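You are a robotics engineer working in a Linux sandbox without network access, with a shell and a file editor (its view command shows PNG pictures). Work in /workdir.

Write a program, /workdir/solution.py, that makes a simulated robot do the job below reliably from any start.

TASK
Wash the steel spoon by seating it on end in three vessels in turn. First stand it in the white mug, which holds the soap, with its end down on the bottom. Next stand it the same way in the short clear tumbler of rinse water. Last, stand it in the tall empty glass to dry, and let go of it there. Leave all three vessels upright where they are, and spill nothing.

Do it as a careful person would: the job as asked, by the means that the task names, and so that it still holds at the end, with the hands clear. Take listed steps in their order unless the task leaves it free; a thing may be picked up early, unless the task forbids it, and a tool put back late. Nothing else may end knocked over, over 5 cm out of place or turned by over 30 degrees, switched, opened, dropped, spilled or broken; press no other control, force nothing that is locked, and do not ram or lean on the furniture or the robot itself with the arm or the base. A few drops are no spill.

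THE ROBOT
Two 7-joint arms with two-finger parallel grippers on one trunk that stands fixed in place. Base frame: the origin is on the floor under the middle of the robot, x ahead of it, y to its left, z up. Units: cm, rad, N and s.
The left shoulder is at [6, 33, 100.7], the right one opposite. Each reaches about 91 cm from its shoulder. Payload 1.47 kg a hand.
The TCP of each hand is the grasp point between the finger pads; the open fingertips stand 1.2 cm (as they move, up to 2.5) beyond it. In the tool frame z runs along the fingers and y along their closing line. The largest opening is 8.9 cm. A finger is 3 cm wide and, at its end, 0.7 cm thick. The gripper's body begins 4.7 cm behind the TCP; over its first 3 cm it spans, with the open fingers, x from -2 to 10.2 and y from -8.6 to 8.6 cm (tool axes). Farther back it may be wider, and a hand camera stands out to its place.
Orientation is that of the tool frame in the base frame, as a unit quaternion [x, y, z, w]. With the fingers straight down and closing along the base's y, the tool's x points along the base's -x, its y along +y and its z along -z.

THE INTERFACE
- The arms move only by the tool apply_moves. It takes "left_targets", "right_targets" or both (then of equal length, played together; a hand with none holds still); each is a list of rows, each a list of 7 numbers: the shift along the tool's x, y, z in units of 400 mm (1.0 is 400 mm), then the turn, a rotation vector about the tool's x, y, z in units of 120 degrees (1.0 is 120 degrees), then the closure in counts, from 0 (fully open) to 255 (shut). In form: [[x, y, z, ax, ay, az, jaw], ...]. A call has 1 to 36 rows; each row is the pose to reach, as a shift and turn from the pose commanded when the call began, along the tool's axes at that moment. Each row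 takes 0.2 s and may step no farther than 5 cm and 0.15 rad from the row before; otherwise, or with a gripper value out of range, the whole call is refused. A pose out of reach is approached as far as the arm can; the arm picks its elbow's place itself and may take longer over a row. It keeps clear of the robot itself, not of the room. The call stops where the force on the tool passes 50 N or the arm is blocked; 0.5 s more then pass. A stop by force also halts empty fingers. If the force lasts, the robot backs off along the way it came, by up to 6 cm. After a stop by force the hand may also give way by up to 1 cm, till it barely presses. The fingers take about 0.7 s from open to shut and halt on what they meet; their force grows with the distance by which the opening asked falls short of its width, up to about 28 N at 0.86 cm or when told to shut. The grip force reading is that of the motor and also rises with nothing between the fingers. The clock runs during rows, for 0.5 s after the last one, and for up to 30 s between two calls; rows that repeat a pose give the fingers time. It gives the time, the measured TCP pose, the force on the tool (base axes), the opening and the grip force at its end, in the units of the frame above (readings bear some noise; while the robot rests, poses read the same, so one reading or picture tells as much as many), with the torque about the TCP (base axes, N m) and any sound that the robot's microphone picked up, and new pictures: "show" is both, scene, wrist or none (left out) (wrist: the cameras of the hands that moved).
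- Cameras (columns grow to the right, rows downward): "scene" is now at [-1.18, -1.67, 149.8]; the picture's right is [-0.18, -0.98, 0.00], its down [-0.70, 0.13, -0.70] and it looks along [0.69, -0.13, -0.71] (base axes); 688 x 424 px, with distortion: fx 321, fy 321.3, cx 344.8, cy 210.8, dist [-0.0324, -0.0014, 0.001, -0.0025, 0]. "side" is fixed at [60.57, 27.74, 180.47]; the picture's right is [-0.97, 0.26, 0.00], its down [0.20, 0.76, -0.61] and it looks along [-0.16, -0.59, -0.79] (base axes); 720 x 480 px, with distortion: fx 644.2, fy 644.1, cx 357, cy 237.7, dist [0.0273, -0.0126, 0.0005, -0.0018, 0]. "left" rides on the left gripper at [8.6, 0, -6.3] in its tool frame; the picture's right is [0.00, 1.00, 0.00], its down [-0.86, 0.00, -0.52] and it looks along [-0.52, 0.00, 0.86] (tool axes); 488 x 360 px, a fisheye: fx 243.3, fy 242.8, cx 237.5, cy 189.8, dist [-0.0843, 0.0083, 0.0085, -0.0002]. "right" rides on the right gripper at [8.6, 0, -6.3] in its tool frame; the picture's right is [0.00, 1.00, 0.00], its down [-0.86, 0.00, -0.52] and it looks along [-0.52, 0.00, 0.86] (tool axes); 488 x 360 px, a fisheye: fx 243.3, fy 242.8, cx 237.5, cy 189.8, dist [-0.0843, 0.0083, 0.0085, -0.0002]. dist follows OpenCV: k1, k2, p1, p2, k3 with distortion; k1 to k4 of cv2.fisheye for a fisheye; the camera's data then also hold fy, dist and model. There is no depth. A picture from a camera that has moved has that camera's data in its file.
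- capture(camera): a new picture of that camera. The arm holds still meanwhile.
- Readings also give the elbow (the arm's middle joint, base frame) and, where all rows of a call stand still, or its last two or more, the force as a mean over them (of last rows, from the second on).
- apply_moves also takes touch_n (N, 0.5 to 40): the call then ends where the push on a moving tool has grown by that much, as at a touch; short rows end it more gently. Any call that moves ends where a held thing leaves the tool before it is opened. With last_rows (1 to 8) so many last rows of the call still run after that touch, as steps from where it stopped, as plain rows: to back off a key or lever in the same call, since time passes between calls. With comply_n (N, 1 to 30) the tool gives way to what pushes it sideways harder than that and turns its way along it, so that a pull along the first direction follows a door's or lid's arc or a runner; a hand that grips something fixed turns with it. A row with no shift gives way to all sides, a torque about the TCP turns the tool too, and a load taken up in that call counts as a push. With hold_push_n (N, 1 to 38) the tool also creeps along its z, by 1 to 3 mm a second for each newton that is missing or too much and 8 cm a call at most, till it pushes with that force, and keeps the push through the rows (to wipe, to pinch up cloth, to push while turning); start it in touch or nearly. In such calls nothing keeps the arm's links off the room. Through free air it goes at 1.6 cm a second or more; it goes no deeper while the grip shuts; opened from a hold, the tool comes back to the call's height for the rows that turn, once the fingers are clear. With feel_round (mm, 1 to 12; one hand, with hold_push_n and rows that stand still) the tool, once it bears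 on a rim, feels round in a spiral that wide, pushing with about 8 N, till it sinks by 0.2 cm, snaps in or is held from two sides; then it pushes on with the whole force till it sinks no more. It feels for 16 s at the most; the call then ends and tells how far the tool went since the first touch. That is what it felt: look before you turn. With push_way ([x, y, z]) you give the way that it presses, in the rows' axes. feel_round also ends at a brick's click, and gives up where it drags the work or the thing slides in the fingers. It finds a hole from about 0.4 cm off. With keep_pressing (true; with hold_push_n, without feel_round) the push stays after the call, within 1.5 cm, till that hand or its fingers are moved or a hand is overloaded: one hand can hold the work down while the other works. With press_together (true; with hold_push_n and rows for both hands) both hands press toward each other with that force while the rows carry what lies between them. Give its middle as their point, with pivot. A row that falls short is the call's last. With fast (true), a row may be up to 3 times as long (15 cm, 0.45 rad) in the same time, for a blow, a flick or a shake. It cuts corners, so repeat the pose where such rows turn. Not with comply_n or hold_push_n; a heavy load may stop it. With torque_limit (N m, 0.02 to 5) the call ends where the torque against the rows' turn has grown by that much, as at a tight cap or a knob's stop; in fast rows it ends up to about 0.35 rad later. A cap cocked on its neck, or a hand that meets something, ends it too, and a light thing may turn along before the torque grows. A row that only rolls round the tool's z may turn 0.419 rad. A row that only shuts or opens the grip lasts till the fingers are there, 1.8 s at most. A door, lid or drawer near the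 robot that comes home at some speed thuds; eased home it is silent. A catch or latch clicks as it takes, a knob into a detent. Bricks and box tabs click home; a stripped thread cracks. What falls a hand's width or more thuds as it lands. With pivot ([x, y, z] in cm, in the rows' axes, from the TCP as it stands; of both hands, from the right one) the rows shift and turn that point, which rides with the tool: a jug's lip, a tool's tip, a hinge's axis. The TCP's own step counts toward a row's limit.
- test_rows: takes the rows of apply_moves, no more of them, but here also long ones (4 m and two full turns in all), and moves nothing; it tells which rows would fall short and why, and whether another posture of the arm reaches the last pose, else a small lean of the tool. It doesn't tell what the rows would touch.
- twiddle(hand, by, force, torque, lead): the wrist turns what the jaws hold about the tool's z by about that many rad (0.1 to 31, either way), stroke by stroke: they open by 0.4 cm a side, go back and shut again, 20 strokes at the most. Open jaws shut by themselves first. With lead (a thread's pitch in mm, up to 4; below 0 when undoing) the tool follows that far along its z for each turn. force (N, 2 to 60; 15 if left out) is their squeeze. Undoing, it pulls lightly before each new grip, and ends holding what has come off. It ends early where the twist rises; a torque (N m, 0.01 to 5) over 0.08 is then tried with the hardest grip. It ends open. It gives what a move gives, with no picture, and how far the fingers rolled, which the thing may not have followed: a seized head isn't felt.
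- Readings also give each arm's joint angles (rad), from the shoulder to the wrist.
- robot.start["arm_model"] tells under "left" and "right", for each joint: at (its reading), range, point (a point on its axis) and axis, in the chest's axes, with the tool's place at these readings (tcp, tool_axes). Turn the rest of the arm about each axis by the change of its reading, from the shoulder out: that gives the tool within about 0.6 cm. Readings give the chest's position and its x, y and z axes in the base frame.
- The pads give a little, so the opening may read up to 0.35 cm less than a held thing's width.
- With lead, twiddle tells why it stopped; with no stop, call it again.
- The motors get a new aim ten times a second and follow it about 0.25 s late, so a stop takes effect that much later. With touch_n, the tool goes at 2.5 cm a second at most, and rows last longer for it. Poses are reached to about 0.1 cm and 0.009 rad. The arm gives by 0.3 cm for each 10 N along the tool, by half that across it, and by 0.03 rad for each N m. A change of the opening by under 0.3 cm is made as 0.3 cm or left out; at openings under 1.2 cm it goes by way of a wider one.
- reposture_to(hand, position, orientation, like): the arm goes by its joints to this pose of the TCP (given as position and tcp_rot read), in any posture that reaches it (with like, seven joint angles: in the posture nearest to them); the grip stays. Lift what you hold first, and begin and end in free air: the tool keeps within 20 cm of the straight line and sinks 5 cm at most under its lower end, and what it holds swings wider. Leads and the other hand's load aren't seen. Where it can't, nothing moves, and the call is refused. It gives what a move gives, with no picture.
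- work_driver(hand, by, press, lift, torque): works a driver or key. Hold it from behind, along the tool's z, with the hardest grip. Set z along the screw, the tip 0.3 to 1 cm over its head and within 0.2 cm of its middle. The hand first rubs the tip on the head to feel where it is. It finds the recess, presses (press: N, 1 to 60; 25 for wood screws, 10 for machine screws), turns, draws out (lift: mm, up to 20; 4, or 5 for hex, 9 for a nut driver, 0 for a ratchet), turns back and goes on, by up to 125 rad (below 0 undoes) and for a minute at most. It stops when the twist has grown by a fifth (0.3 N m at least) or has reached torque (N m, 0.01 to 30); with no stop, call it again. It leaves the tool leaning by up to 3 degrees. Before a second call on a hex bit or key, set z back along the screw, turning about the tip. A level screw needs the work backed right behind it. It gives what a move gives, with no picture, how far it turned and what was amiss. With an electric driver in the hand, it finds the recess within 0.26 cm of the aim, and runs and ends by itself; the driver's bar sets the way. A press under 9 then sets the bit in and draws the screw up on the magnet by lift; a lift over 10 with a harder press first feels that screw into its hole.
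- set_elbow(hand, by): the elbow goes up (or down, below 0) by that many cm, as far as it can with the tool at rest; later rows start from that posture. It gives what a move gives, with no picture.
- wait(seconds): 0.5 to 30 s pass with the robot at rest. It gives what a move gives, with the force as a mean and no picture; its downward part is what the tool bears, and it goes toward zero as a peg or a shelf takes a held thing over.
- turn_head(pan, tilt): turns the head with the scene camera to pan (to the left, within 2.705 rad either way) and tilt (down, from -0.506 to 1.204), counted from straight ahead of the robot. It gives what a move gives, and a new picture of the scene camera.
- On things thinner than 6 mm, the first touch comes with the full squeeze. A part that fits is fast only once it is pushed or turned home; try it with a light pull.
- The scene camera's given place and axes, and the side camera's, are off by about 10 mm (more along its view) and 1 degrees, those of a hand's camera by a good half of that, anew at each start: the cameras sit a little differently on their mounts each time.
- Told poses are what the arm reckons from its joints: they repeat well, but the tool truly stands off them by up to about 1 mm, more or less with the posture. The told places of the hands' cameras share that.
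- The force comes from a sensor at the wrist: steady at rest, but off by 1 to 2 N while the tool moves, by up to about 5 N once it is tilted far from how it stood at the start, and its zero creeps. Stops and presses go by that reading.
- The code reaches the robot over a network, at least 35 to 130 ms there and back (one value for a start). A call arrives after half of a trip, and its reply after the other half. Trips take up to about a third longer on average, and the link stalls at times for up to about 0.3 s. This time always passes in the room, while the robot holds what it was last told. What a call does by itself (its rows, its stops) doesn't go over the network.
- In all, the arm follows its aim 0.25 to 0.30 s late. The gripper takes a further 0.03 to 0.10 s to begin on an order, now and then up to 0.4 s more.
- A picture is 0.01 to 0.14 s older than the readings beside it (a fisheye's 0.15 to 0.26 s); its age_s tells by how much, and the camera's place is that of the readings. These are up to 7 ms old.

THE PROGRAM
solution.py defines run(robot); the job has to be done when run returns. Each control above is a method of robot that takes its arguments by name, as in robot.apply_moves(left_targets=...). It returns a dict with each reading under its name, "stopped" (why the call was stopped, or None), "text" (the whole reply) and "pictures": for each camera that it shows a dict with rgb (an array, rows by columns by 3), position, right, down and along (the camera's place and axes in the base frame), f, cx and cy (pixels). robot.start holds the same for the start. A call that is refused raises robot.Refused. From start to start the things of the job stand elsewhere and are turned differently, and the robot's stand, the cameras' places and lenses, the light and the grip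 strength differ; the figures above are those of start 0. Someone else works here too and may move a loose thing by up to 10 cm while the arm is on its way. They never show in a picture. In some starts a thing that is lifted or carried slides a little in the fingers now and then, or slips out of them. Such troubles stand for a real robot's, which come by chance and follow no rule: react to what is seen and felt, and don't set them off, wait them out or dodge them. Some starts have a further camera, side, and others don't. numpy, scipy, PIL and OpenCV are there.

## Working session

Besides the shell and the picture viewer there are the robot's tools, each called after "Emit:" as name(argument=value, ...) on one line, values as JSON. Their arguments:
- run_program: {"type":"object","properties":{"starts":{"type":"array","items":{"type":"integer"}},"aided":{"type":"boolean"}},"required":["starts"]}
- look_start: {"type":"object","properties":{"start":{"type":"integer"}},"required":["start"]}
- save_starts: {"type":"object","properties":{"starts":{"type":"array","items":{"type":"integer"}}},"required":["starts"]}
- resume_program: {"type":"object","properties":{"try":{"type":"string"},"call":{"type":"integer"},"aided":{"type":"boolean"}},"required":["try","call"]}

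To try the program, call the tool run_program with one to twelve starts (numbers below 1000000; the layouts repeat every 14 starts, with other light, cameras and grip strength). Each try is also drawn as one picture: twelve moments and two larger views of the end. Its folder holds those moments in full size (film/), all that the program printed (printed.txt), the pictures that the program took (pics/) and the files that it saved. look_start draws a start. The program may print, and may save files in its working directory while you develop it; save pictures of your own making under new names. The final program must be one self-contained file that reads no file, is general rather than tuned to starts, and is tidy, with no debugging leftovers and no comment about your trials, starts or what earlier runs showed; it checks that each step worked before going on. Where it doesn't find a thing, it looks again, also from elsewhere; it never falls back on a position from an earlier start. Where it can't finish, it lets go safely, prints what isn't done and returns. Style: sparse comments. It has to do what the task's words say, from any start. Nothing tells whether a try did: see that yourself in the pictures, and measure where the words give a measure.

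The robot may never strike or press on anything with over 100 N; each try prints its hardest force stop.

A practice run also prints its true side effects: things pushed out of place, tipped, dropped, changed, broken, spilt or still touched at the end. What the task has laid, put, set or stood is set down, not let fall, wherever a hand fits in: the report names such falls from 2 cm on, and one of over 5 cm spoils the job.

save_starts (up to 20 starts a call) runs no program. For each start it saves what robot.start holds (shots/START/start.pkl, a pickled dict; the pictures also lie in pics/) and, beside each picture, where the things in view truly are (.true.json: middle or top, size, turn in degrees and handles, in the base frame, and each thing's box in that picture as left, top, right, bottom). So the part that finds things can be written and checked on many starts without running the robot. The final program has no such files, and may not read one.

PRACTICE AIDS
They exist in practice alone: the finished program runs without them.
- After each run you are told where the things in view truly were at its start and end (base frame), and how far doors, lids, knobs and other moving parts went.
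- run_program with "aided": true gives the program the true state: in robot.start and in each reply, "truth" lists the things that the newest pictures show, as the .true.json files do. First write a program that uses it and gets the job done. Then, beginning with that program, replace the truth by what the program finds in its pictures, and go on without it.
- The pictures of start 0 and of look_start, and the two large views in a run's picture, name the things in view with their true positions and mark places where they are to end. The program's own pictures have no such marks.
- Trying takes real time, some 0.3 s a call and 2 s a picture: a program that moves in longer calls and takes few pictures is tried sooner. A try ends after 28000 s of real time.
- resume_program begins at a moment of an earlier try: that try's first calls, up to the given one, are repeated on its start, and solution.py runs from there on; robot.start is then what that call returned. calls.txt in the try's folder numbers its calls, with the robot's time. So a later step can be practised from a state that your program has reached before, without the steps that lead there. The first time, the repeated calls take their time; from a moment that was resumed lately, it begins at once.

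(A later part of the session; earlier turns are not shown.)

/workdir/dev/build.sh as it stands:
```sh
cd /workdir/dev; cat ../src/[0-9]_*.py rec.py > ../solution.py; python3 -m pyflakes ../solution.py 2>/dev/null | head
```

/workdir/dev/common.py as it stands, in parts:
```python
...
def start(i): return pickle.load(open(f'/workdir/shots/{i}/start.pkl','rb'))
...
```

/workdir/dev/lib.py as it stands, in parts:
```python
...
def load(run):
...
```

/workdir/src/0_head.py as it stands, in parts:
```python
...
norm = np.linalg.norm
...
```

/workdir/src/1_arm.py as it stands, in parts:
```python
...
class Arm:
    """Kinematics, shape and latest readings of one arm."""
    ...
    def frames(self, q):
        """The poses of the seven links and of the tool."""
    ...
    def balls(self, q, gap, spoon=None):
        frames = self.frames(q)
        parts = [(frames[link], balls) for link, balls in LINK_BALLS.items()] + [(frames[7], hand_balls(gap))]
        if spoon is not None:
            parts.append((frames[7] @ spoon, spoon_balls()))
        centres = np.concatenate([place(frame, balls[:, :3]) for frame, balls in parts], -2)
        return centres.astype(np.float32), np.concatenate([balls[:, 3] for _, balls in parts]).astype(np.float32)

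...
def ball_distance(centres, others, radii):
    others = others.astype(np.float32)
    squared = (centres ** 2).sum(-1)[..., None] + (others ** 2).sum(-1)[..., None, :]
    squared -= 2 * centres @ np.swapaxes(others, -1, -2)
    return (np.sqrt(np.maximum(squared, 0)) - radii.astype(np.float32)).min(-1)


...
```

```bash
cd /workdir; for s in 0 3 9 10; do echo "=== $s"; grep -v "rings\|light\|cap\|\] room\|calibration\|\] rim\|\] lying" runs/013_start$s/out.txt | cut -c1-170; done
```

```text
=== 0
[45] spoon [ 69.07 -17.57  92.79] [ 1.  -0.1  0. ] 1.0
[45] pull 4.84 right [-3.5   6.06  0.  ] [ 0.51 -0.13 -0.85]
[54] still there 0.46 0.18
[57] touched -0.69
[59] picker 3.14 left [ 0.4  -0.03 -0.91  8.86  0.07  2.87]
[73] still there 0.07 1.96
Setback: the spoon is no longer where it lay.
[128] spoon [ 74.7  -20.29  92.77] [ 1.   -0.1   0.01] 0.97
[128] picker 5.66 right [ 0.2  -0.24 -0.95  8.87  0.43  2.7 ]
[143] still there 0.48 0.14
[146] touched 0.01
[149] still there 0.54 0.06
[151] gap 0.81
[152] meeting 5.98 [ 3.68 38.72 21.84 20.96 31.63 18.86]
[171] held 0.49 0.68 [ 9.07 -0.01  1.92] 0.81
[174] taken 0.35 0.81 [-0.1 -2.1  1.3] [-0.08  0.12  0.03]
[176] dip mug 0.83 [ 1.14  0.34 -0.13  1.54  0.83  0.07  2.36]
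  posture off 183 [-1.6   0.22 -0.02  0.1  -4.78 -0.36 -1.78] [ 0.62 -1.21 -0.08  2.38  2.62 -0.93  1.12]
[196] held 0.56 0.5 [ 2.31 -0.12 -0.09] 0.35
[199] bottom -0.06 stopped in row 17 (l [1.2 0.3 0. ]
[265] spoon [ 68.44 -13.25  92.82] [0.86 0.51 0.01] 1.0
[265] picker 4.69 right [ 0.2   0.01 -0.98  8.87 -0.02  2.72]
[274] still there 0.5 0.16
[277] touched 0.03
[280] still there 0.44 0.09
[282] gap 0.84
[283] meeting 5.7 [17.52 40.07 21.2  34.58 32.08 19.37]
[297] held 0.54 0.09 [ 8.93 -0.06  2.03] 0.84
[300] taken 0.35 0.84 [ 0.4 -2.4  2. ] [-0.01  0.14  0.02]
[302] dip tumbler 0.38 [ 0.48  0.45 -0.08  1.22  1.24  1.66  1.47]
[318] held 0.6 0.62 [ 2.14 -0.09 -0.07] 0.35
[321] bottom -0.17 stopped in row 17 (l [ 1.1 -0.1  0.1]
[326] dip tall glass 3.34 [0.6  0.88 0.46 0.69 0.   0.33 2.83]
[346] held 0.55 1.24 [ 2.56 -0.87 -0.45] 0.32
[349] bottom 0.0 stopped in row 15 (l [ 1.2 -0.5  0.7]
[390] standing 0.36
=== 3
[52] spoon [82.4  13.99 92.77] [-0.99 -0.12  0.  ] 1.0
[52] pull 6.0 left [-3.46  2.    0.  ] [ 0.18 -0.39 -0.9 ]
[59] still there 0.37 0.13
[62] touched -0.23
[64] picker 4.43 left [-0.41  0.04 -0.91  8.16 -0.09  2.92]
[69] still there 0.42 0.53
[72] touched -0.04
[75] still there 0.4 0.23
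[77] gap 0.93
[78] meeting 6.26 [18.67 17.37 27.37 16.2  33.58 17.93]
[97] held 0.52 0.38 [8.03 0.2  2.12] 0.93
[100] taken 0.35 0.9 [0.7 3.3 2.9] [ 0.04  0.08 -0.03]
[102] dip mug 0.74 [ 1.75  0.6  -1.48  1.64 -0.58  0.76 -1.82]
[119] held 0.66 0.54 [ 2.13  0.04 -0.01] 0.35
[122] bottom 0.13 stopped in row 14 (r [-0.4  0.9  2.4]
[181] spoon [71.22 11.52 92.75] [-0.19  0.98  0.01] 1.0
[181] pull 8.54 left [3.46 2.   0.  ] [ 0.11 -0.02 -0.99]
[195] still there 0.47 0.08
[198] touched 0.05
[200] picker 5.43 left [-0.42  0.08 -0.9  10.17 -0.17  2.89]
[206] still there 0.32 4.3
Setback: the spoon is no longer where it lay.
[247] spoon [71.07 11.63 92.76] [-0.16  0.99  0.  ] 0.96
[247] pull 7.75 left [3.46 2.   0.  ] [ 0.11 -0.03 -0.99]
[261] still there 0.44 0.14
[264] touched 0.08
[266] picker 5.47 left [-0.41  0.34 -0.85 10.15 -0.7   2.75]
[273] still there 0.29 3.32
Setback: the spoon is no longer where it lay.
[318] spoon [71.67 11.8  92.77] [-0.15  0.99  0.01] 0.96
[318] pull 7.3 left [3.46 2.   0.  ] [ 0.13 -0.11 -0.99]
[335] still there 0.42 0.03
[338] touched 0.02
[340] picker 5.22 left [-0.55 -0.23 -0.8   8.61  0.52  2.83]
[347] still there 0.27 4.06
Setback: the spoon is no longer where it lay.
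  posture off 369 [ 0.25 -0.01 -0.25  0.    0.01 -0.   -0.  ] [-0.88  0.03  0.75  1.46  0.61  1.33  1.52]
[397] spoon [71.67 11.78 92.75] [-0.14  0.99  0.01] 0.96
[397] pull 7.77 left [3.46 2.   0.  ] [ 0.18 -0.02 -0.98]
[404] still there 0.44 0.09
[407] touched -0.07
[409] picker 5.09 left [-0.55 -0.26 -0.79  8.62  0.6   2.81]
[416] still there 0.38 3.6
Setback: the spoon is no longer where it lay.
[463] spoon [72.44 12.54 92.76] [-0.06  1.    0.01] 0.96
[463] picker 6.36 left [-0.55 -0.22 -0.81 10.62  0.5   2.84]
[470] still there 0.4 0.08
[473] touched -0.02
[476] still there 0.43 0.2
[478] gap 0.77
[479] meeting 6.04 [ 5.93  5.83 25.64 15.37 20.73 18.8 ]
[496] held 0.61 0.66 [9.92 0.22 2.15] 0.7
[499] taken 0.35 0.7 [-0.5  3.1  4.2] [-0.01  0.11 -0.05]
[501] dip tumbler 0.44 [ 1.3   0.38 -0.63  1.44 -1.01  0.66 -1.75]
[517] held 0.53 0.56 [2.33 0.17 0.14] 0.35
[520] bottom 0.17 stopped in row 14 (r [0.6 1.9 1.7]
[525] dip tall glass 2.76 [ 0.89  0.77 -0.76  0.94 -0.49  0.4  -2.09]
[541] held 0.63 0.14 [2.28 0.18 0.05] 0.35
[544] bottom 0.15 stopped in row 14 (r [0.5 2.1 2.2]
[587] standing 0.36
=== 9
  posture off 24 [-0.28 -0.01  0.29 -0.   -0.01  0.    0.01] [ 1.24  0.05 -0.9   1.28  0.09  1.79 -2.69]
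[50] spoon [71.58 -9.7  92.75] [1.   0.01 0.  ] 1.0
[50] pull 4.72 right [-4.  0.  0.] [ 0.47  0.35 -0.81]
[66] still there 0.51 0.22
[69] touched -0.2
  ! 71 apply_moves 103.4 ['stopped in row 3 (right hand): the held thing left the tool; the commanded pose is now the measured one']
Setback: the spoon slipped out.
[120] spoon [68.39 -9.59 92.75] [1.   0.02 0.01] 1.0
[120] picker 3.28 left [ 0.4   0.05 -0.91  8.87 -0.11  2.91]
[128] still there 0.45 0.32
[131] touched 0.04
[134] still there 0.23 4.0
[134] gap 2.8
Setback: the fingers did not get the spoon.
[177] spoon [ 65.35 -14.13  92.81] [ 1.   -0.02  0.  ] 0.95
[177] picker 5.78 left [ 0.41 -0.29 -0.87  8.86  0.59  2.75]
[187] still there 0.43 0.18
[190] touched 0.04
[193] still there 0.44 0.12
[195] gap 0.81
[196] meeting 4.03 [15.69 33.37 23.92 32.78 26.9  19.  ]
[211] held 0.45 0.48 [9.03 0.05 2.04] 0.81
[214] taken 0.39 0.76 [ 2.3  2.  -0.4] [-0.01 -0.12 -0.04]
[216] dip mug 0.46 [-0.35 -0.08  0.62  1.56 -0.64  1.8  -1.39]
[238] held 0.6 1.02 [2.22 0.81 0.22] 0.39
[241] bottom 0.51 stopped in row 12 (r [-0.3  0.6  0.2]
[321] spoon [60.22 -9.19 92.76] [0.98 0.19 0.01] 1.0
[321] picker 4.57 left [ 0.2  -0.01 -0.98  8.87  0.02  2.77]
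[334] still there 0.48 0.06
[337] touched -0.01
[340] still there 0.51 0.1
[342] gap 0.84
[343] meeting 4.3 [19.05 26.02 31.25 30.62 31.85 17.46]
[361] held 0.57 0.29 [ 8.89 -0.18  1.92] 0.84
[364] taken 0.39 0.84 [-2.4  2.2 -1.7] [-0.04  0.08  0.01]
[366] dip tumbler 0.31 [-1.13 -0.51  0.86  1.85  1.01  1.31  1.98]
[383] held 0.57 0.66 [2.44 0.14 0.21] 0.39
[386] bottom 0.37 stopped in row 12 (r [ 0.3  0.  -0.3]
[391] dip tall glass 2.14 [-1.71 -0.52  1.15  1.55  0.93  1.26  2.44]
[408] held 0.56 1.41 [1.49 0.49 0.06] 0.31
[411] bottom 0.07 stopped in row 15 (r [ 0.6  0.3 -0.5]
[455] standing 0.41
=== 10
[45] spoon [66.   -5.2  92.78] [1.   0.03 0.  ] 1.0
[45] pull 5.29 right [4. 0. 0.] [ 0.44  0.01 -0.9 ]
[53] still there 0.51 0.17
[56] touched -0.27
[58] picker 3.13 right [ 0.4   0.05 -0.92  8.87 -0.1   2.9 ]
[65] still there 0.51 1.32
Setback: the spoon is no longer where it lay.
[114] spoon [68.63 -5.34 92.76] [1.   0.01 0.01] 1.0
[114] picker 3.42 right [ 0.2   0.02 -0.98  8.88 -0.03  2.78]
[122] still there 0.51 0.06
[125] touched 0.01
[128] still there 0.58 0.11
[130] gap 0.8
[131] meeting 4.55 [12.41 32.63 18.19 31.28 32.23 19.47]
  ! 135 reposture_to 190.0 ['stopped (right hand): the held thing left the tool; the commanded pose is now the measured one']
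Setback: the spoon slipped out.
[183] spoon [ 62.28 -10.39  92.77] [0.94 0.35 0.01] 0.97
[183] picker 3.72 right [-0.01 -0.26 -0.97  9.51  0.39  2.44]
[191] still there 0.41 0.11
[194] touched 0.03
[197] still there 0.38 0.14
[199] gap 0.8
[200] meeting 4.93 [ 4.41 29.51 18.08 16.64 16.24 23.76]
[215] held 0.49 0.42 [9.5  0.09 1.72] 0.8
[218] taken 0.36 0.8 [-2.  -1.   1.2] [-0.01  0.1   0.03]
[220] dip mug 0.83 [ 0.71  0.29  0.21  1.52 -1.26  0.39 -1.8 ]
[241] held 0.69 0.59 [ 2.16 -0.33  0.1 ] 0.32
[244] bottom 0.11 stopped in row 16 (l [0.2 0.1 0.9]
[304] spoon [72.6  -5.95 92.8 ] [0.8  0.6  0.01] 0.95
[304] pull 6.05 right [-7.  0.  0.] [ 0.59  0.18 -0.79]
[312] still there 0.37 0.27
[315] touched -0.37
  ! 316 apply_moves 444.8 ['stopped in row 4 (right hand): the held thing left the tool; the commanded pose is now the measured one']
Setback: the spoon slipped out.
[357] spoon [71.61 -5.95 92.74] [0.79 0.61 0.02] 1.0
[357] picker 6.12 right [ 0.19 -0.07 -0.98  9.9   0.13  2.77]
[367] still there 0.5 0.14
[370] touched 0.0
[373] still there 0.45 0.12
[375] gap 0.71
[376] meeting 4.89 [12.41 36.69 28.38 18.62 19.84 22.41]
[394] held 0.5 0.88 [9.92 0.15 2.02] 0.71
[397] taken 0.36 0.71 [-0.5  0.2  2.3] [-0.   -0.02  0.06]
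[399] dip tumbler 0.33 [-0.82 -0.46  1.19  1.76 -2.23 -0.39 -0.54]
[415] held 0.49 0.6 [ 2.   -0.21  0.13] 0.36
[418] bottom -0.15 stopped in row 17 (l [0.5 0.3 0.6]
[423] dip tall glass 1.91 [ 0.59  0.73  0.14  0.8  -0.66  0.45 -2.51]
[440] held 0.65 2.1 [2.36 0.57 0.05] 0.32
[443] bottom -0.12 stopped in row 16 (l [0.1 0.6 1.1]
[482] standing 0.44
```

View /workdir/runs/013_start0/film.png

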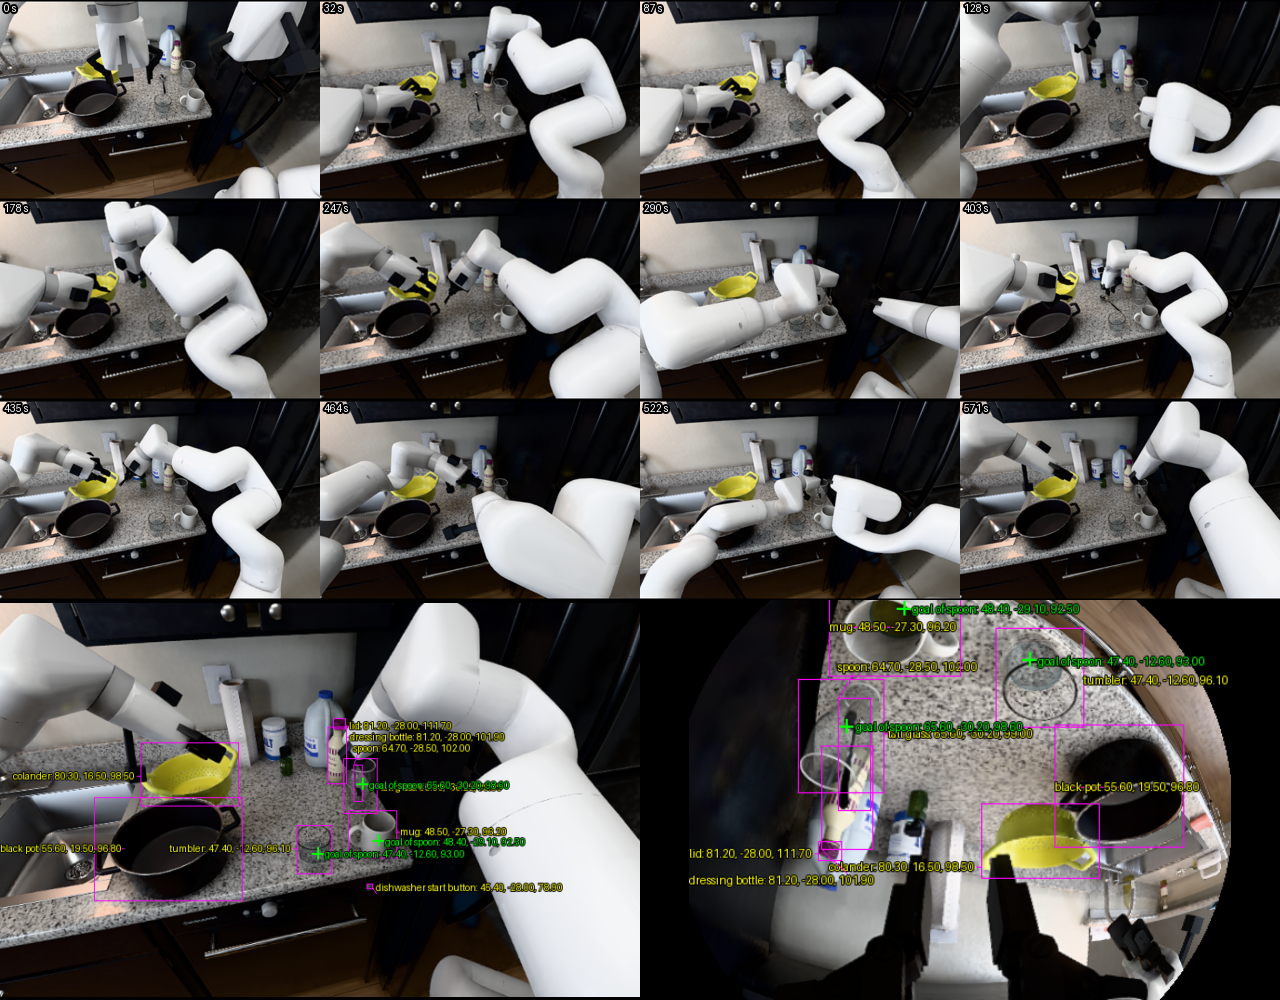

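```bash
cd /workdir/dev; cat e26.py; cat common.py | head -30; cat > e30.py <<'EOF'
import pickle,numpy as np
np.set_printoptions(suppress=True,linewidth=200,precision=2)
log,notes=pickle.load(open('../runs/013_start0/log.pkl','rb'))
for i in range(176,192):
    n,k,r=log[i]
    if n=='reposture_to':
        h=k['hand']; print(i,h,r['time'],np.array(k['like']),np.array(r[h+'_joint angles']),np.array(k['position']),np.array(r[h+'_elbow']))
    else: print(i,n)
print(log[183][2]['text'])
print(log[0][2]['arm_model']['right']['range'])
log,notes=pickle.load(open('../runs/013_start10/log.pkl','rb'))
for i in range(129,137):
    n,k,r=log[i]; print(i,n,r['time'],r['right_position'],r['right_finger_gap'])
print(log[135][2]['text'])
EOF
python3 e30.py
```

```text
from lib import *
D=pickle.load(open('post.pkl','rb')) if os.path.exists('post.pkl') else {}
for f in sorted(glob.glob('/workdir/runs/*/log.pkl')):
    run=f.split('/')[-2]
    if run in D or run<'005': continue
    L=pickle.load(open(f,'rb')); log=L[0] if isinstance(L,tuple) else L; last=log[0][2]; D[run]=[]
    for n,(name,k,r) in enumerate(log):
        if name=='reposture_to':
            h=k['hand']; o='left' if h=='right' else 'right'
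            D[run].append((n,h,np.array(last[h+'_joint angles']),np.array(k['like']),np.array(r[h+'_joint angles']),np.array(r[o+'_joint angles']),r['time']-last['time']))
        if 'left_position' in r: last=r
pickle.dump(D,open('post.pkl','wb'))
A={h:Arm(h,start(0)) for h in ('left','right')}; rows=[]
for run in D:
    for n,h,q0,like,q,qo,dt in D[run]:
        a=A[h]; F=a.frames(like); c,r=a.balls(like,4); o=A['left' if h=='right' else 'right']
        rows.append((np.abs(q-like).max(),norm(a.frames(q)[3][:3,3]-F[3][:3,3]),run,n,h[0],like,F[3][:3,3].round(0),(ball_distance(c,HEAD_BALLS[:,:3],HEAD_BALLS[:,3])-r).min(),(ball_distance(c,*o.balls(qo,4))-r).min(),a.swivel(like)))
print(len(rows)); P=lambda R:[print('%.2f %.1f'%x[:2],*x[2:7],'head %.1f other %.1f sw %.2f'%x[7:]) for x in R]
P(sorted(rows,key=lambda x:-x[1])[:22]); print(); P(sorted([x for x in rows if x[1]<2],key=lambda x:x[7])[:14])
pickle.dump(rows,open('rows.pkl','wb'))
import json,glob,pickle,numpy as np
def truth(i):
    T={}
    for f in glob.glob(f'/workdir/shots/{i}/pics/*.true.json'):
        for t in json.load(open(f))['things']: T[t['name']]=t
    return T
def start(i): return pickle.load(open(f'/workdir/shots/{i}/start.pkl','rb'))
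import cv2
def project(p,X):
    X=np.asarray(X,float)
    R=np.array([p['right'],p['down'],p['along']]); c=(X-np.array(p['position']))@R.T
    d=p['dist']
    if p['model']=='fisheye':
        r=np.hypot(c[...,0],c[...,1])+1e-9; t=np.arctan2(r,c[...,2]); t2=t*t
        s=t*(1+t2*(d[0]+t2*(d[1]+t2*(d[2]+t2*d[3]))))/r
        x,y=c[...,0]*s,c[...,1]*s
    else:
        z=np.maximum(c[...,2],1e-3); a,b=c[...,0]/z,c[...,1]/z; r2=np.minimum(a*a+b*b,3)
        k=1+r2*(d[0]+r2*(d[1]+r2*d[4]))
        x=a*k+2*d[2]*a*b+d[3]*(r2+2*a*a); y=b*k+d[2]*(r2+2*b*b)+2*d[3]*a*b
    return np.stack([x*p['f']+p['cx'],y*p['fy']+p['cy']],-1)
def ray(p,uv):
    K=np.array([[p['f'],0,p['cx']],[0,p['fy'],p['cy']],[0,0,1.]]); uv=np.array(uv,float).reshape(-1,1,2)
    n=(cv2.fisheye.undistortPoints(uv,K,np.array(p['dist'],float)) if p['model']=='fisheye' else cv2.undistortPoints(uv,K,np.array(p['dist'],float))).reshape(-1,2)
    d=np.c_[n,np.ones(len(n))]@np.array([p['right'],p['down'],p['along']]); return d/np.linalg.norm(d,axis=1,keepdims=True)
def onplane(p,uv,z,ax=2):
    d=ray(p,uv); o=np.array(p['position']); return o+d*((z-o[ax])/d[:,ax])[:,None]
OFF={0:(0,0),1:(0,-5),2:(5,0),3:(15,25),4:(-5,-5),5:(0,0),6:(0,-5),7:(0,0),8:(5,-5),9:(0,-5),10:(5,0),11:(0,0),12:(0,0),13:(-5,-5)}
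def off(i): return np.array([*OFF[i%14],0.])
def rect(p,z,x0,x1,y0,y1,s):
176 apply_moves
177 right 265.1 [ 1.89  0.36 -1.86  1.69  1.1   1.26  0.48] [ 1.89  0.37 -1.86  1.69  1.11  1.26  0.47] [ 56.87  -5.42 120.07] [  7.89 -22.82 128.61]
178 right 266.4 [ 1.57  0.26 -1.47  1.71  1.45  0.95  0.54] [ 1.54  0.21 -1.41  1.71  1.4   0.92  0.55] [ 64.42  -5.13 121.83] [ 11.39 -26.12 129.19]
179 right 267.8 [ 1.22  0.15 -1.04  1.73  1.83  0.61  0.61] [ 1.17  0.13 -0.98  1.73  1.82  0.61  0.62] [ 69.81 -10.24 124.29] [ 12.71 -28.41 129.32]
180 right 269.1 [ 1.   -0.08 -0.64  1.91  2.15  0.17  0.81] [ 1.05 -0.09 -0.68  1.91  2.16  0.16  0.8 ] [ 65.7  -14.07 119.82] [  9.61 -33.39 130.2 ]
181 right 270.5 [ 0.78 -0.32 -0.23  2.09  2.48 -0.27  1.01] [ 0.78 -0.32 -0.23  2.1   2.46 -0.26  1.02] [ 53.67 -14.38 114.72] [  3.7  -36.89 130.1 ]
182 right 272.0 [ 0.69 -0.84 -0.14  2.26  2.56 -0.65  1.07] [ 0.69 -0.85 -0.15  2.27  2.56 -0.65  1.07] [ 40.1  -26.69 120.24] [ -7.79 -45.39 124.01]
183 right 278.9 [ 0.62 -1.21 -0.08  2.38  2.62 -0.93  1.12] [-0.98 -1.   -0.1   2.48 -2.15 -1.29 -0.66] [ 29.51 -33.58 119.3 ] [ -6.59 -15.19 121.  ]
184 wait
185 left 281.5 [ 1.27 -0.04 -0.65  1.81  0.65  0.8   0.69] [ 1.32 -0.04 -0.7   1.8   0.64  0.81  0.7 ] [ 50.07  -7.66 116.65] [ 10.    31.   130.09]
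186 left 283.0 [ 1.23  0.08 -0.48  1.72  0.71  0.56  1.25] [ 1.18  0.08 -0.43  1.72  0.71  0.56  1.25] [ 50.51 -15.7  118.97] [ 10.7   27.2  129.51]
187 left 284.5 [ 1.18  0.21 -0.3   1.63  0.77  0.31  1.8 ] [ 1.17  0.21 -0.29  1.63  0.76  0.31  1.81] [ 49.71 -22.93 120.29] [ 11.69  23.38 128.3 ]
188 left 286.0 [ 1.14  0.34 -0.13  1.54  0.83  0.07  2.36] [ 1.15  0.34 -0.14  1.54  0.82  0.07  2.37] [ 48.38 -28.68 120.6 ] [ 12.6   20.   126.68]
189 apply_moves
190 capture
191 capture
time: 278.9
left_position: [47.86, 0.34, 113.51]
left_tcp_rot: [0.932, -0.058, 0.031, 0.357]
left_wrist_force: [0.7, 0.1, -0.3]
left_ft_torque: [-0.03, 0.09, -0.06]
left_finger_gap: 0.35
left_grasp_force: 25.4
left_joint angles: [1.319, -0.168, -0.82, 1.902, 0.592, 1.042, 0.136]
left_elbow: [9.4, 35.3, 130.19]
right_position: [29.54, -33.59, 119.29]
right_tcp_rot: [0.209, 0.82, 0.217, 0.487]
right_wrist_force: [0.5, -1.2, 0.0]
right_ft_torque: [0.09, 0.03, 0.17]
right_finger_gap: 2.57
right_grasp_force: 0.0
right_joint angles: [-0.979, -0.998, -0.105, 2.48, -2.155, -1.29, -0.663]
right_elbow: [-6.59, -15.19, 121.0]
chest position: [0.02, -0.01, 100.71]
chest axes: [[1.0, 0.0, -0.0001], [0.0, 1.0, 0.0001], [0.0001, -0.0001, 1.0]]
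head pan, tilt: [-0.23, 0.684]
[[-3.05433, 3.05433], [-2.02458, 2.05949], [-3.05433, 3.05433], [-0.05236, 3.15905], [-3.05433, 3.05433], [-1.65806, 3.10669], [-3.05433, 3.05433]]
129 apply_moves 176.1 [68.08, -5.32, 94.27] 2.8
130 apply_moves 177.3 [68.07, -5.35, 94.36] 0.8
131 apply_moves 180.9 [67.97, -5.35, 102.28] 0.8
132 apply_moves 185.9 [67.97, -5.36, 102.29] 0.8
133 reposture_to 187.2 [66.69, -5.92, 101.6] 0.8
134 reposture_to 188.6 [67.04, -6.14, 104.82] 0.8
135 reposture_to 190.0 [68.54, -6.96, 111.78] 0.0
136 apply_moves 191.4 [68.53, -6.95, 115.16] 0.0
time: 190.0
left_position: [61.49, 11.26, 118.57]
left_tcp_rot: [-0.177, 0.866, -0.463, -0.065]
left_wrist_force: [0.3, 0.1, 0.3]
left_ft_torque: [0.03, -0.01, 0.01]
left_finger_gap: 3.36
left_grasp_force: 0.1
left_joint angles: [-0.953, 0.632, 1.463, 1.489, 0.271, 1.131, -2.468]
left_elbow: [20.49, 44.39, 124.02]
right_position: [68.54, -6.96, 111.78]
right_tcp_rot: [0.95, -0.021, 0.102, -0.296]
right_wrist_force: [-0.3, -0.3, 0.5]
right_ft_torque: [0.0, -0.02, -0.02]
right_finger_gap: 0.0
right_grasp_force: 23.3
right_joint angles: [0.698, 0.501, -0.691, 1.222, 0.915, 1.293, -0.002]
right_elbow: [21.6, -24.2, 124.49]
chest position: [0.01, -0.01, 100.71]
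chest axes: [[1.0, 0.0, 0.0], [0.0, 1.0, 0.0], [0.0, 0.0, 1.0]]
head pan, tilt: [-0.222, 0.667]
stopped (right hand): the held thing left the tool; the commanded pose is now the measured one
```

```bash
cd /workdir/dev; cat lib.py | head -20; sh build.sh; timeout 560 python3 e26.py 2>&1 | head -26; cat > e31.py <<'EOF'
import pickle,numpy as np
np.set_printoptions(suppress=True,linewidth=200,precision=2)
rows=pickle.load(open('rows.pkl','rb'))
P=lambda R:[print('%.2f %.1f'%x[:2],*x[2:7],'head %.1f other %.1f sw %.2f'%x[7:]) for x in R]
print('elbow back'); P(sorted(rows,key=lambda x:x[6][0])[:12])
print('q4 big'); P(sorted(rows,key=lambda x:-x[5][3])[:10])
print('q6 low'); P(sorted(rows,key=lambda x:x[5][5])[:10])
EOF
python3 e31.py
```

```text
from common import *; from show import grid; import time,os
np.set_printoptions(suppress=True,linewidth=200,precision=2)
exec(''.join(open(f).read() for f in sorted(glob.glob('/workdir/src/[0-9]_*.py'))))
def dbg(*a): pass
def note(*a,**k): pass
class Fake:
    def __init__(s,st): s.start=st
def load(run):
    log,notes=pickle.load(open(glob.glob(f'/workdir/runs/{run}/log.pkl')[0],'rb'))
    J=Robot(Fake(log[0][2])); V=[]; T={}
    for n,(name,k,r) in enumerate(log):
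        if 'left_position' in r:
            for a in J.arms.values(): a.read(r)
        T={**T,**{t['name']:t for t in r.get('truth',[])}}
        if name=='capture':
            v=J.view(k['camera'],r['pictures'][k['camera']]); v.n=n; v.T=T; v.tools={h:a.tool for h,a in J.arms.items()}; V.append(v)
    J.i=int(run.split('start')[1]); J.room=Room(pose(at=off(J.i)+[42,-38,91.5])); J.log=log; J.notes=notes
    return J,V
def u8(a): return np.ascontiguousarray(np.clip(a,0,255).astype(np.uint8)[...,::-1] if a.ndim==3 else cv2.cvtColor(np.clip(a,0,255).astype(np.uint8),cv2.COLOR_GRAY2BGR))
def loadc(run,n=10):
2524
2.13 47.1 007_start11 77 r [ 1.14  1.73 -2.46  2.18  2.43  2.06 -2.79] [ 21.  -8. 100.] head 12.1 other 9.9 sw 2.19
4.78 34.4 013_start0 183 r [ 0.62 -1.21 -0.08  2.38  2.62 -0.93  1.12] [-15. -48. 116.] head 17.6 other 31.4 sw 0.76
1.22 33.3 007_start11 76 r [ 1.26  1.57 -2.45  2.1   2.18  2.   -1.89] [ 18.  -6. 105.] head 11.0 other 10.2 sw 2.05
2.31 32.4 007_start0 32 r [ 2.69  1.16 -2.58  2.37  0.61  1.08  1.44] [-15. -20. 117.] head 6.5 other 27.0 sw 1.24
0.98 27.2 007_start11 75 r [ 1.38  1.4  -2.44  2.03  1.93  1.93 -0.99] [ 15.  -6. 110.] head 8.0 other 11.7 sw 1.88
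1.08 27.1 008_start26 60 r [ 2.49  0.71 -2.12  2.3   1.   -0.1   0.95] [ -5. -19. 125.] head 8.3 other 13.2 sw 0.74
0.73 20.5 007_start11 74 r [ 1.5   1.24 -2.42  1.96  1.67  1.87 -0.1 ] [ 11.  -7. 114.] head 5.6 other 13.5 sw 1.70
0.50 15.1 006_start1 31 r [ 1.39  1.48 -2.65  1.94  1.15  2.08  1.45] [ 14.  -5. 108.] head 5.5 other 7.2 sw 2.25
0.52 14.0 007_start11 73 r [ 1.62  1.08 -2.41  1.88  1.42  1.8   0.8 ] [  8.  -9. 118.] head 5.3 other 15.9 sw 1.50
0.42 12.4 007_start13 33 r [-0.44 -1.35  0.42  2.49  0.61  1.19  1.24] [-18. -19. 112.] head 7.4 other 17.9 sw 1.49
0.85 11.5 007_start4 110 l [-0.5   1.42  1.92  1.09 -0.32  1.66 -0.45] [ 34.  43. 107.] head 29.1 other 17.8 sw 1.80
0.38 10.2 006_start10 72 l [-1.46 -1.08  0.9   1.67  1.38  1.71  1.29] [  7.   8. 117.] head 6.6 other 6.4 sw 1.56
0.37 7.9 007_start4 90 r [ 1.48  0.91 -1.94  1.42 -0.15  1.59 -1.42] [ 13. -12. 120.] head 12.8 other 8.6 sw 1.31
0.35 7.3 007_start4 156 l [-1.19  1.31  2.07  2.08 -0.62  0.89 -1.56] [ 21.  57. 111.] head 24.9 other 15.3 sw 1.54
0.28 7.1 007_start11 72 r [ 1.74  0.91 -2.39  1.81  1.17  1.74  1.7 ] [  6. -12. 122.] head 7.5 other 18.9 sw 1.28
0.34 6.4 007_start2 154 l [-1.15  1.16  1.86  1.8  -0.32  0.93 -1.77] [ 21.  55. 114.] head 25.2 other 18.6 sw 1.38
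0.25 5.3 007_start4 91 r [ 1.27  0.86 -1.58  1.41 -0.37  1.71 -1.7 ] [ 18. -13. 120.] head 13.6 other 7.8 sw 1.05
0.25 4.3 007_start11 151 l [ 2.61 -1.25 -1.51  1.41 -0.01  1.24 -0.55] [ 33.  43. 110.] head 20.7 other 13.1 sw 1.40
0.25 4.3 007_start11 150 l [ 2.57 -1.28 -1.47  1.49 -0.09  1.08 -1.01] [ 32.  44. 110.] head 21.0 other 13.3 sw 1.44
0.18 4.2 007_start4 89 r [ 1.7   0.76 -2.04  1.57  0.05  1.47 -1.04] [  8. -14. 123.] head 10.7 other 15.1 sw 1.10
0.24 4.0 007_start11 232 l [ 1.65 -1.21 -1.14  2.28 -0.32  0.64 -1.28] [ 13.  59. 113.] head 27.1 other 23.9 sw 1.34
0.26 3.7 005_start3 30 r [ 1.7   1.05 -1.82  1.16  0.63  1.44  2.01] [  8.  -8. 116.] head 7.1 other 15.3 sw 1.45

0.01 0.2 013_start3 4 r [ 0.84 -0.44  0.31  1.15 -0.27  1.71 -1.22] [ -0. -38. 129.] head 2.3 other 11.7 sw 0.66
0.04 1.2 007_start4 33 r [ 2.47  1.11 -2.54  2.24  0.62  1.32  0.53] [-11. -16. 118.] head 3.2 other 12.6 sw 1.28
elbow back
0.42 12.4 007_start13 33 r [-0.44 -1.35  0.42  2.49  0.61  1.19  1.24] [-18. -19. 112.] head 7.4 other 17.9 sw 1.49
0.04 1.1 007_start13 40 r [-0.19 -1.11  0.32  2.4   0.32  1.11  1.77] [-17. -27. 118.] head 13.8 other 17.9 sw 0.93
0.08 2.2 007_start4 41 r [ 2.67  1.29 -2.9   2.45  0.71  1.29  1.21] [-17. -20. 114.] head 9.7 other 20.5 sw 1.35
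0.07 2.1 007_start4 42 r [ 2.65  1.31 -2.89  2.33  0.64  1.41  1.33] [-17. -19. 113.] head 8.7 other 19.6 sw 1.73
0.06 1.4 013_start10 226 r [-0.25 -1.08 -0.17  2.63 -2.33 -0.7   2.42] [-17. -28. 119.] head 13.5 other 19.6 sw 0.37
0.00 0.2 007_start1 34 r [-0.18 -1.04  0.37  2.44  0.32  0.95  1.56] [-16. -27. 120.] head 13.9 other 17.7 sw 0.81
0.04 0.9 007_start12 77 r [ 0.24 -0.98  0.43  2.31  2.6  -0.93 -0.34] [-16. -36. 121.] head 10.7 other 34.7 sw 0.87
0.06 1.1 007_start12 100 r [ 0.42 -1.07  0.26  2.52  2.68 -0.8  -1.08] [-16. -41. 119.] head 15.0 other 7.4 sw 0.62
0.01 0.3 007_start13 65 r [-0.07 -0.98  0.49  2.41  0.75  0.61  0.93] [-16. -29. 121.] head 12.9 other 7.0 sw 0.85
0.07 1.9 007_start4 43 r [ 2.55  1.35 -2.89  2.35  0.61  1.42  1.4 ] [-16. -17. 112.] head 6.3 other 21.3 sw 1.83
0.06 1.8 007_start5 34 r [ 2.73  1.19 -2.57  2.4   0.61  1.06  1.37] [-16. -20. 116.] head 6.6 other 27.0 sw 1.27
0.01 0.2 007_start6 32 r [-0.19 -1.05  0.34  2.45  0.32  0.95  1.52] [-16. -27. 120.] head 13.8 other 17.7 sw 0.77
q4 big
0.09 1.3 007_start12 101 r [ 0.58 -1.18  0.07  2.65  2.66 -0.6  -1.83] [-15. -47. 117.] head 17.5 other 6.0 sw 0.23
0.03 0.1 007_start0 68 r [ 0.48 -0.86  0.23  2.63 -0.64 -0.09 -2.34] [-11. -41. 124.] head 16.2 other 5.8 sw 0.30
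0.11 1.5 007_start12 102 r [ 0.76 -1.33 -0.28  2.63  2.64 -0.56 -2.54] [-13. -53. 113.] head 17.9 other 6.3 sw 1.11
0.18 0.3 007_start0 67 r [ 0.59 -0.9   0.16  2.63  0.04 -0.25 -2.39] [-11. -43. 123.] head 17.5 other 7.5 sw 0.23
0.06 1.4 013_start10 226 r [-0.25 -1.08 -0.17  2.63 -2.33 -0.7   2.42] [-17. -28. 119.] head 13.5 other 19.6 sw 0.37
0.08 1.1 007_start12 124 r [ 0.8  -1.24 -0.21  2.62  2.6  -0.63 -2.51] [-11. -52. 115.] head 18.0 other 7.9 sw 0.74
0.08 1.0 007_start0 66 r [ 0.75 -0.93  0.08  2.62  0.79 -0.44 -2.53] [ -9. -47. 122.] head 17.9 other 13.1 sw 0.13
0.12 1.8 007_start12 125 r [ 0.79 -1.15 -0.18  2.62  2.55 -0.54 -2.59] [-11. -51. 117.] head 18.0 other 4.9 sw 0.49
0.06 1.4 007_start0 65 r [ 0.87 -1.03 -0.03  2.61  1.54 -0.61 -2.58] [ -8. -50. 120.] head 18.3 other 20.5 sw 0.07
0.05 1.0 007_start0 41 r [ 0.95 -1.12 -0.14  2.59  2.34 -0.76 -2.69] [ -7. -53. 118.] head 18.6 other 37.0 sw 0.39
q6 low
0.01 0.2 007_start0 39 r [ 1.22 -0.63 -0.27  2.12  2.36 -1.08 -1.22] [  3. -46. 127.] head 17.6 other 30.1 sw 0.31
0.03 0.2 007_start6 193 r [ 0.66 -0.2   0.    1.5   2.56 -1.    0.04] [  5. -33. 130.] head 17.6 other 22.6 sw 0.00
0.01 0.1 007_start13 160 r [-0.46 -0.96  0.28  2.28 -2.57 -0.97 -2.45] [-12. -22. 122.] head 11.8 other 29.7 sw 0.69
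0.04 0.9 013_start0 232 r [-0.74 -1.01  0.03  2.38 -1.81 -0.95 -0.49] [-10. -18. 121.] head 7.2 other 27.5 sw 0.08
0.01 0.2 008_start26 71 r [ 2.13 -0.   -1.27  1.92  0.53 -0.95  0.16] [  9. -29. 130.] head 18.9 other 17.7 sw 0.00
0.03 0.4 007_start0 158 r [-0.59 -0.89  0.52  2.14 -2.52 -0.93 -2.38] [ -9. -20. 123.] head 8.3 other 19.4 sw 0.91
4.78 34.4 013_start0 183 r [ 0.62 -1.21 -0.08  2.38  2.62 -0.93  1.12] [-15. -48. 116.] head 17.6 other 31.4 sw 0.76
0.04 0.9 007_start12 77 r [ 0.24 -0.98  0.43  2.31  2.6  -0.93 -0.34] [-16. -36. 121.] head 10.7 other 34.7 sw 0.87
0.07 0.9 008_start26 72 r [ 2.01  0.35 -1.29  1.8  -0.07 -0.92  0.18] [  6. -20. 128.] head 13.1 other 5.8 sw 0.39
0.02 0.2 007_start6 162 r [ 0.41 -0.3  -0.05  1.63  2.66 -0.92  0.64] [  3. -35. 130.] head 17.4 other 13.9 sw 0.03
```

```bash
cd /workdir/dev; sed -n 205,214p ../src/1_arm.py; cat > e32.py <<'EOF'
from lib import *
rows=pickle.load(open('rows.pkl','rb'))
A={h[0]:Arm(h,start(0)) for h in ('left','right')}
out=[]
for x in rows:
    a=A[x[4]]; c,r=a.balls(x[5],4); F=a.frames(x[5])
    w=norm(F[5][:3,3]-a.shoulder); w2=norm(F[6][:3,3]-a.shoulder)
    d=(ball_distance(c[14:],c[:5],r[:5])-r[14:]).min()
    d2=(norm(c[8:]-a.shoulder,axis=1)-r[8:]).min()
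    out.append((w,w2,d,d2,x))
for k in (0,2):
  print()
  for o in sorted(out,key=lambda o:o[k])[:16]: print('%.1f %.1f %.1f %.1f'%o[:4],'%.2f %.1f'%o[4][:2],*o[4][2:7])
W=np.array([o[0] for o in out]); print(np.percentile(W,[1,2,5,10,25]))
Q=np.array([x[5] for x in rows]); print(np.percentile(Q[:,3],[75,90,95,98,99]))
E=np.array([x[6] for x in rows]); print(np.percentile(E[:,0],[1,2,5,10,25]))
for i in range(20):
    s=start(i); print(i,[ (np.round(s[h+'_joint angles'],2)[3], np.round(s[h+'_elbow'])) for h in ('left','right')])
EOF
python3 e32.py
```

```text
        x, y, z = np.moveaxis(centres, -1, 0)
        for cx, cy, radius, foot, top in np.array(self.cylinders()).tolist():
            gaps.append(box_distance([np.hypot(x - cx, y - cy) - radius,
                                      np.maximum(z - COUNTER - top, COUNTER + foot - z)]))
        gaps.append(ball_distance(centres, HEAD_BALLS[:, :3], HEAD_BALLS[:, 3]))
        if other is not None:
            gaps.append(ball_distance(centres, *other.balls(other.q, other.gap, other.spoon)) - 1)
        return np.minimum((np.minimum.reduce(gaps) - radii).min(-1), 12 * (1.13 - arm.swivel(q)))

    def options(self, arm, tools, gap, back=None, spoon=None, other=None):

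28.4 22.2 12.8 17.2 0.09 1.3 007_start12 101 r [ 0.58 -1.18  0.07  2.65  2.66 -0.6  -1.83] [-15. -47. 117.]
28.8 39.3 16.2 22.3 0.03 0.1 007_start0 68 r [ 0.48 -0.86  0.23  2.63 -0.64 -0.09 -2.34] [-11. -41. 124.]
28.9 23.3 13.8 17.8 0.11 1.5 007_start12 102 r [ 0.76 -1.33 -0.28  2.63  2.64 -0.56 -2.54] [-13. -53. 113.]
28.9 41.0 15.5 22.4 0.18 0.3 007_start0 67 r [ 0.59 -0.9   0.16  2.63  0.04 -0.25 -2.39] [-11. -43. 123.]
29.0 24.6 12.6 19.2 0.06 1.4 013_start10 226 r [-0.25 -1.08 -0.17  2.63 -2.33 -0.7   2.42] [-17. -28. 119.]
29.3 23.3 14.0 17.7 0.08 1.1 007_start12 124 r [ 0.8  -1.24 -0.21  2.62  2.6  -0.63 -2.51] [-11. -52. 115.]
29.4 39.5 14.0 20.7 0.08 1.0 007_start0 66 r [ 0.75 -0.93  0.08  2.62  0.79 -0.44 -2.53] [ -9. -47. 122.]
29.4 24.5 14.4 18.5 0.12 1.8 007_start12 125 r [ 0.79 -1.15 -0.18  2.62  2.55 -0.54 -2.59] [-11. -51. 117.]
29.6 33.6 13.3 19.3 0.06 1.4 007_start0 65 r [ 0.87 -1.03 -0.03  2.61  1.54 -0.61 -2.58] [ -8. -50. 120.]
30.1 25.2 14.4 20.0 0.05 1.0 007_start0 41 r [ 0.95 -1.12 -0.14  2.59  2.34 -0.76 -2.69] [ -7. -53. 118.]
30.7 32.5 16.6 23.5 0.05 0.7 013_start10 225 r [-0.27 -0.99 -0.02  2.57 -1.88 -0.42  2.16] [-15. -27. 121.]
30.8 37.6 14.2 20.8 0.10 2.9 007_start11 171 r [ 2.59  0.84 -2.49  2.56  1.9   0.67 -2.34] [ -9. -20. 123.]
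31.0 37.7 17.0 23.9 0.01 0.1 007_start0 69 r [ 0.28 -0.68  0.37  2.56 -1.44  0.06 -2.22] [ -9. -35. 127.]
31.7 40.2 18.7 24.4 0.01 0.3 007_start1 66 r [ 0.1  -0.86  0.17  2.53 -0.96  0.24  1.52] [-13. -34. 124.]
31.8 34.2 14.9 22.8 0.03 0.7 008_start27 63 r [-0.27 -1.04  0.19  2.53  0.87  1.28  0.06] [-15. -26. 120.]
32.1 24.0 13.7 18.2 0.06 1.1 007_start12 100 r [ 0.42 -1.07  0.26  2.52  2.68 -0.8  -1.08] [-16. -41. 119.]

32.5 38.4 9.2 22.2 0.03 0.4 007_start13 86 r [-0.36 -0.56  0.97  2.5   1.4  -0.45 -1.57] [ -5. -24. 127.]
34.1 30.1 9.9 24.6 0.05 1.3 007_start13 68 r [ 0.15 -0.64  1.07  2.45  2.16 -0.88 -1.69] [-10. -31. 126.]
34.4 38.0 10.8 24.0 0.03 0.9 007_start13 67 r [ 0.08 -0.76  0.88  2.43  1.69 -0.39 -0.82] [-12. -30. 124.]
32.3 41.7 10.8 23.0 0.01 0.3 007_start13 87 r [-0.65 -0.61  0.8   2.51  0.94 -0.13 -1.69] [ -3. -22. 127.]
39.1 37.9 12.5 27.3 0.04 0.8 007_start2 65 r [-0.26 -0.46  1.3   2.26  2.05 -0.65 -1.28] [ -4. -25. 128.]
34.8 42.7 12.6 24.6 0.03 0.5 007_start13 66 r [ 0.   -0.87  0.69  2.42  1.22  0.11  0.06] [-14. -30. 123.]
29.0 24.6 12.6 19.2 0.06 1.4 013_start10 226 r [-0.25 -1.08 -0.17  2.63 -2.33 -0.7   2.42] [-17. -28. 119.]
28.4 22.2 12.8 17.2 0.09 1.3 007_start12 101 r [ 0.58 -1.18  0.07  2.65  2.66 -0.6  -1.83] [-15. -47. 117.]
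36.1 47.2 13.0 26.7 0.05 0.6 007_start11 231 l [ 2.   -0.99 -1.26  2.37 -0.1   0.1  -1.1 ] [ 20.  52. 118.]
40.1 48.8 13.2 27.5 0.06 0.3 013_start9 258 r [-1.28 -0.04  1.83  2.22  1.06 -0.38 -1.25] [ 10. -29. 130.]
29.6 33.6 13.3 19.3 0.06 1.4 007_start0 65 r [ 0.87 -1.03 -0.03  2.61  1.54 -0.61 -2.58] [ -8. -50. 120.]
32.1 24.0 13.7 18.2 0.06 1.1 007_start12 100 r [ 0.42 -1.07  0.26  2.52  2.68 -0.8  -1.08] [-16. -41. 119.]
41.0 45.3 13.8 27.6 0.03 0.6 013_start9 259 r [-1.27 -0.15  1.9   2.18  1.65 -0.36 -1.56] [  9. -26. 129.]
28.9 23.3 13.8 17.8 0.11 1.5 007_start12 102 r [ 0.76 -1.33 -0.28  2.63  2.64 -0.56 -2.54] [-13. -53. 113.]
37.3 36.1 13.9 26.9 0.09 1.1 008_start23 625 r [ 0.07 -0.51  0.7   2.33  2.19 -0.46 -2.31] [ -5. -30. 128.]
29.4 39.5 14.0 20.7 0.08 1.0 007_start0 66 r [ 0.75 -0.93  0.08  2.62  0.79 -0.44 -2.53] [ -9. -47. 122.]
[32.98 34.43 37.59 40.58 47.58]
[1.9  2.2  2.32 2.43 2.49]
[-14. -12.  -9.  -5.   3.]
0 [(np.float64(1.14), array([ 10.,  28., 130.])), (np.float64(1.43), array([  1., -43., 128.]))]
1 [(np.float64(1.14), array([ 10.,  28., 130.])), (np.float64(1.72), array([ -0., -49., 125.]))]
2 [(np.float64(0.82), array([ 15.,  26., 128.])), (np.float64(1.6), array([  6., -46., 128.]))]
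3 [(np.float64(1.32), array([  4.,  35., 130.])), (np.float64(1.4), array([  7., -36., 130.]))]
4 [(np.float64(1.17), array([  9.,  29., 130.])), (np.float64(1.22), array([  2., -41., 129.]))]
5 [(np.float64(1.35), array([  6.,  32., 130.])), (np.float64(1.61), array([  5., -46., 127.]))]
6 [(np.float64(0.42), array([ 21.,  22., 124.])), (np.float64(1.25), array([  3., -40., 130.]))]
7 [(np.float64(1.21), array([  9.,  30., 130.])), (np.float64(1.68), array([  1., -46., 127.]))]
8 [(np.float64(0.37), array([ 22.,  21., 123.])), (np.float64(1.69), array([  2., -49., 125.]))]
9 [(np.float64(1.1), array([ 10.,  27., 130.])), (np.float64(1.56), array([  7., -49., 126.]))]
10 [(np.float64(0.71), array([ 19.,  25., 126.])), (np.float64(1.42), array([  7., -42., 129.]))]
11 [(np.float64(1.32), array([  7.,  32., 130.])), (np.float64(1.41), array([  3., -44., 128.]))]
12 [(np.float64(1.39), array([  5.,  33., 130.])), (np.float64(1.37), array([  2., -40., 129.]))]
13 [(np.float64(1.16), array([ 10.,  28., 130.])), (np.float64(1.46), array([  4., -20., 127.]))]
14 [(np.float64(0.85), array([ 12.,  25., 129.])), (np.float64(1.71), array([  1., -49., 125.]))]
15 [(np.float64(1.05), array([ 11.,  26., 129.])), (np.float64(1.3), array([  2., -42., 129.]))]
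16 [(np.float64(1.12), array([  8.,  31., 130.])), (np.float64(1.63), array([  4., -46., 127.]))]
17 [(np.float64(1.42), array([  8.,  38., 130.])), (np.float64(1.48), array([  3., -35., 130.]))]
18 [(np.float64(0.66), array([ 16.,  24., 127.])), (np.float64(1.49), array([  2., -45., 128.]))]
19 [(np.float64(1.11), array([ 11.,  29., 130.])), (np.float64(1.48), array([  3., -45., 128.]))]
```

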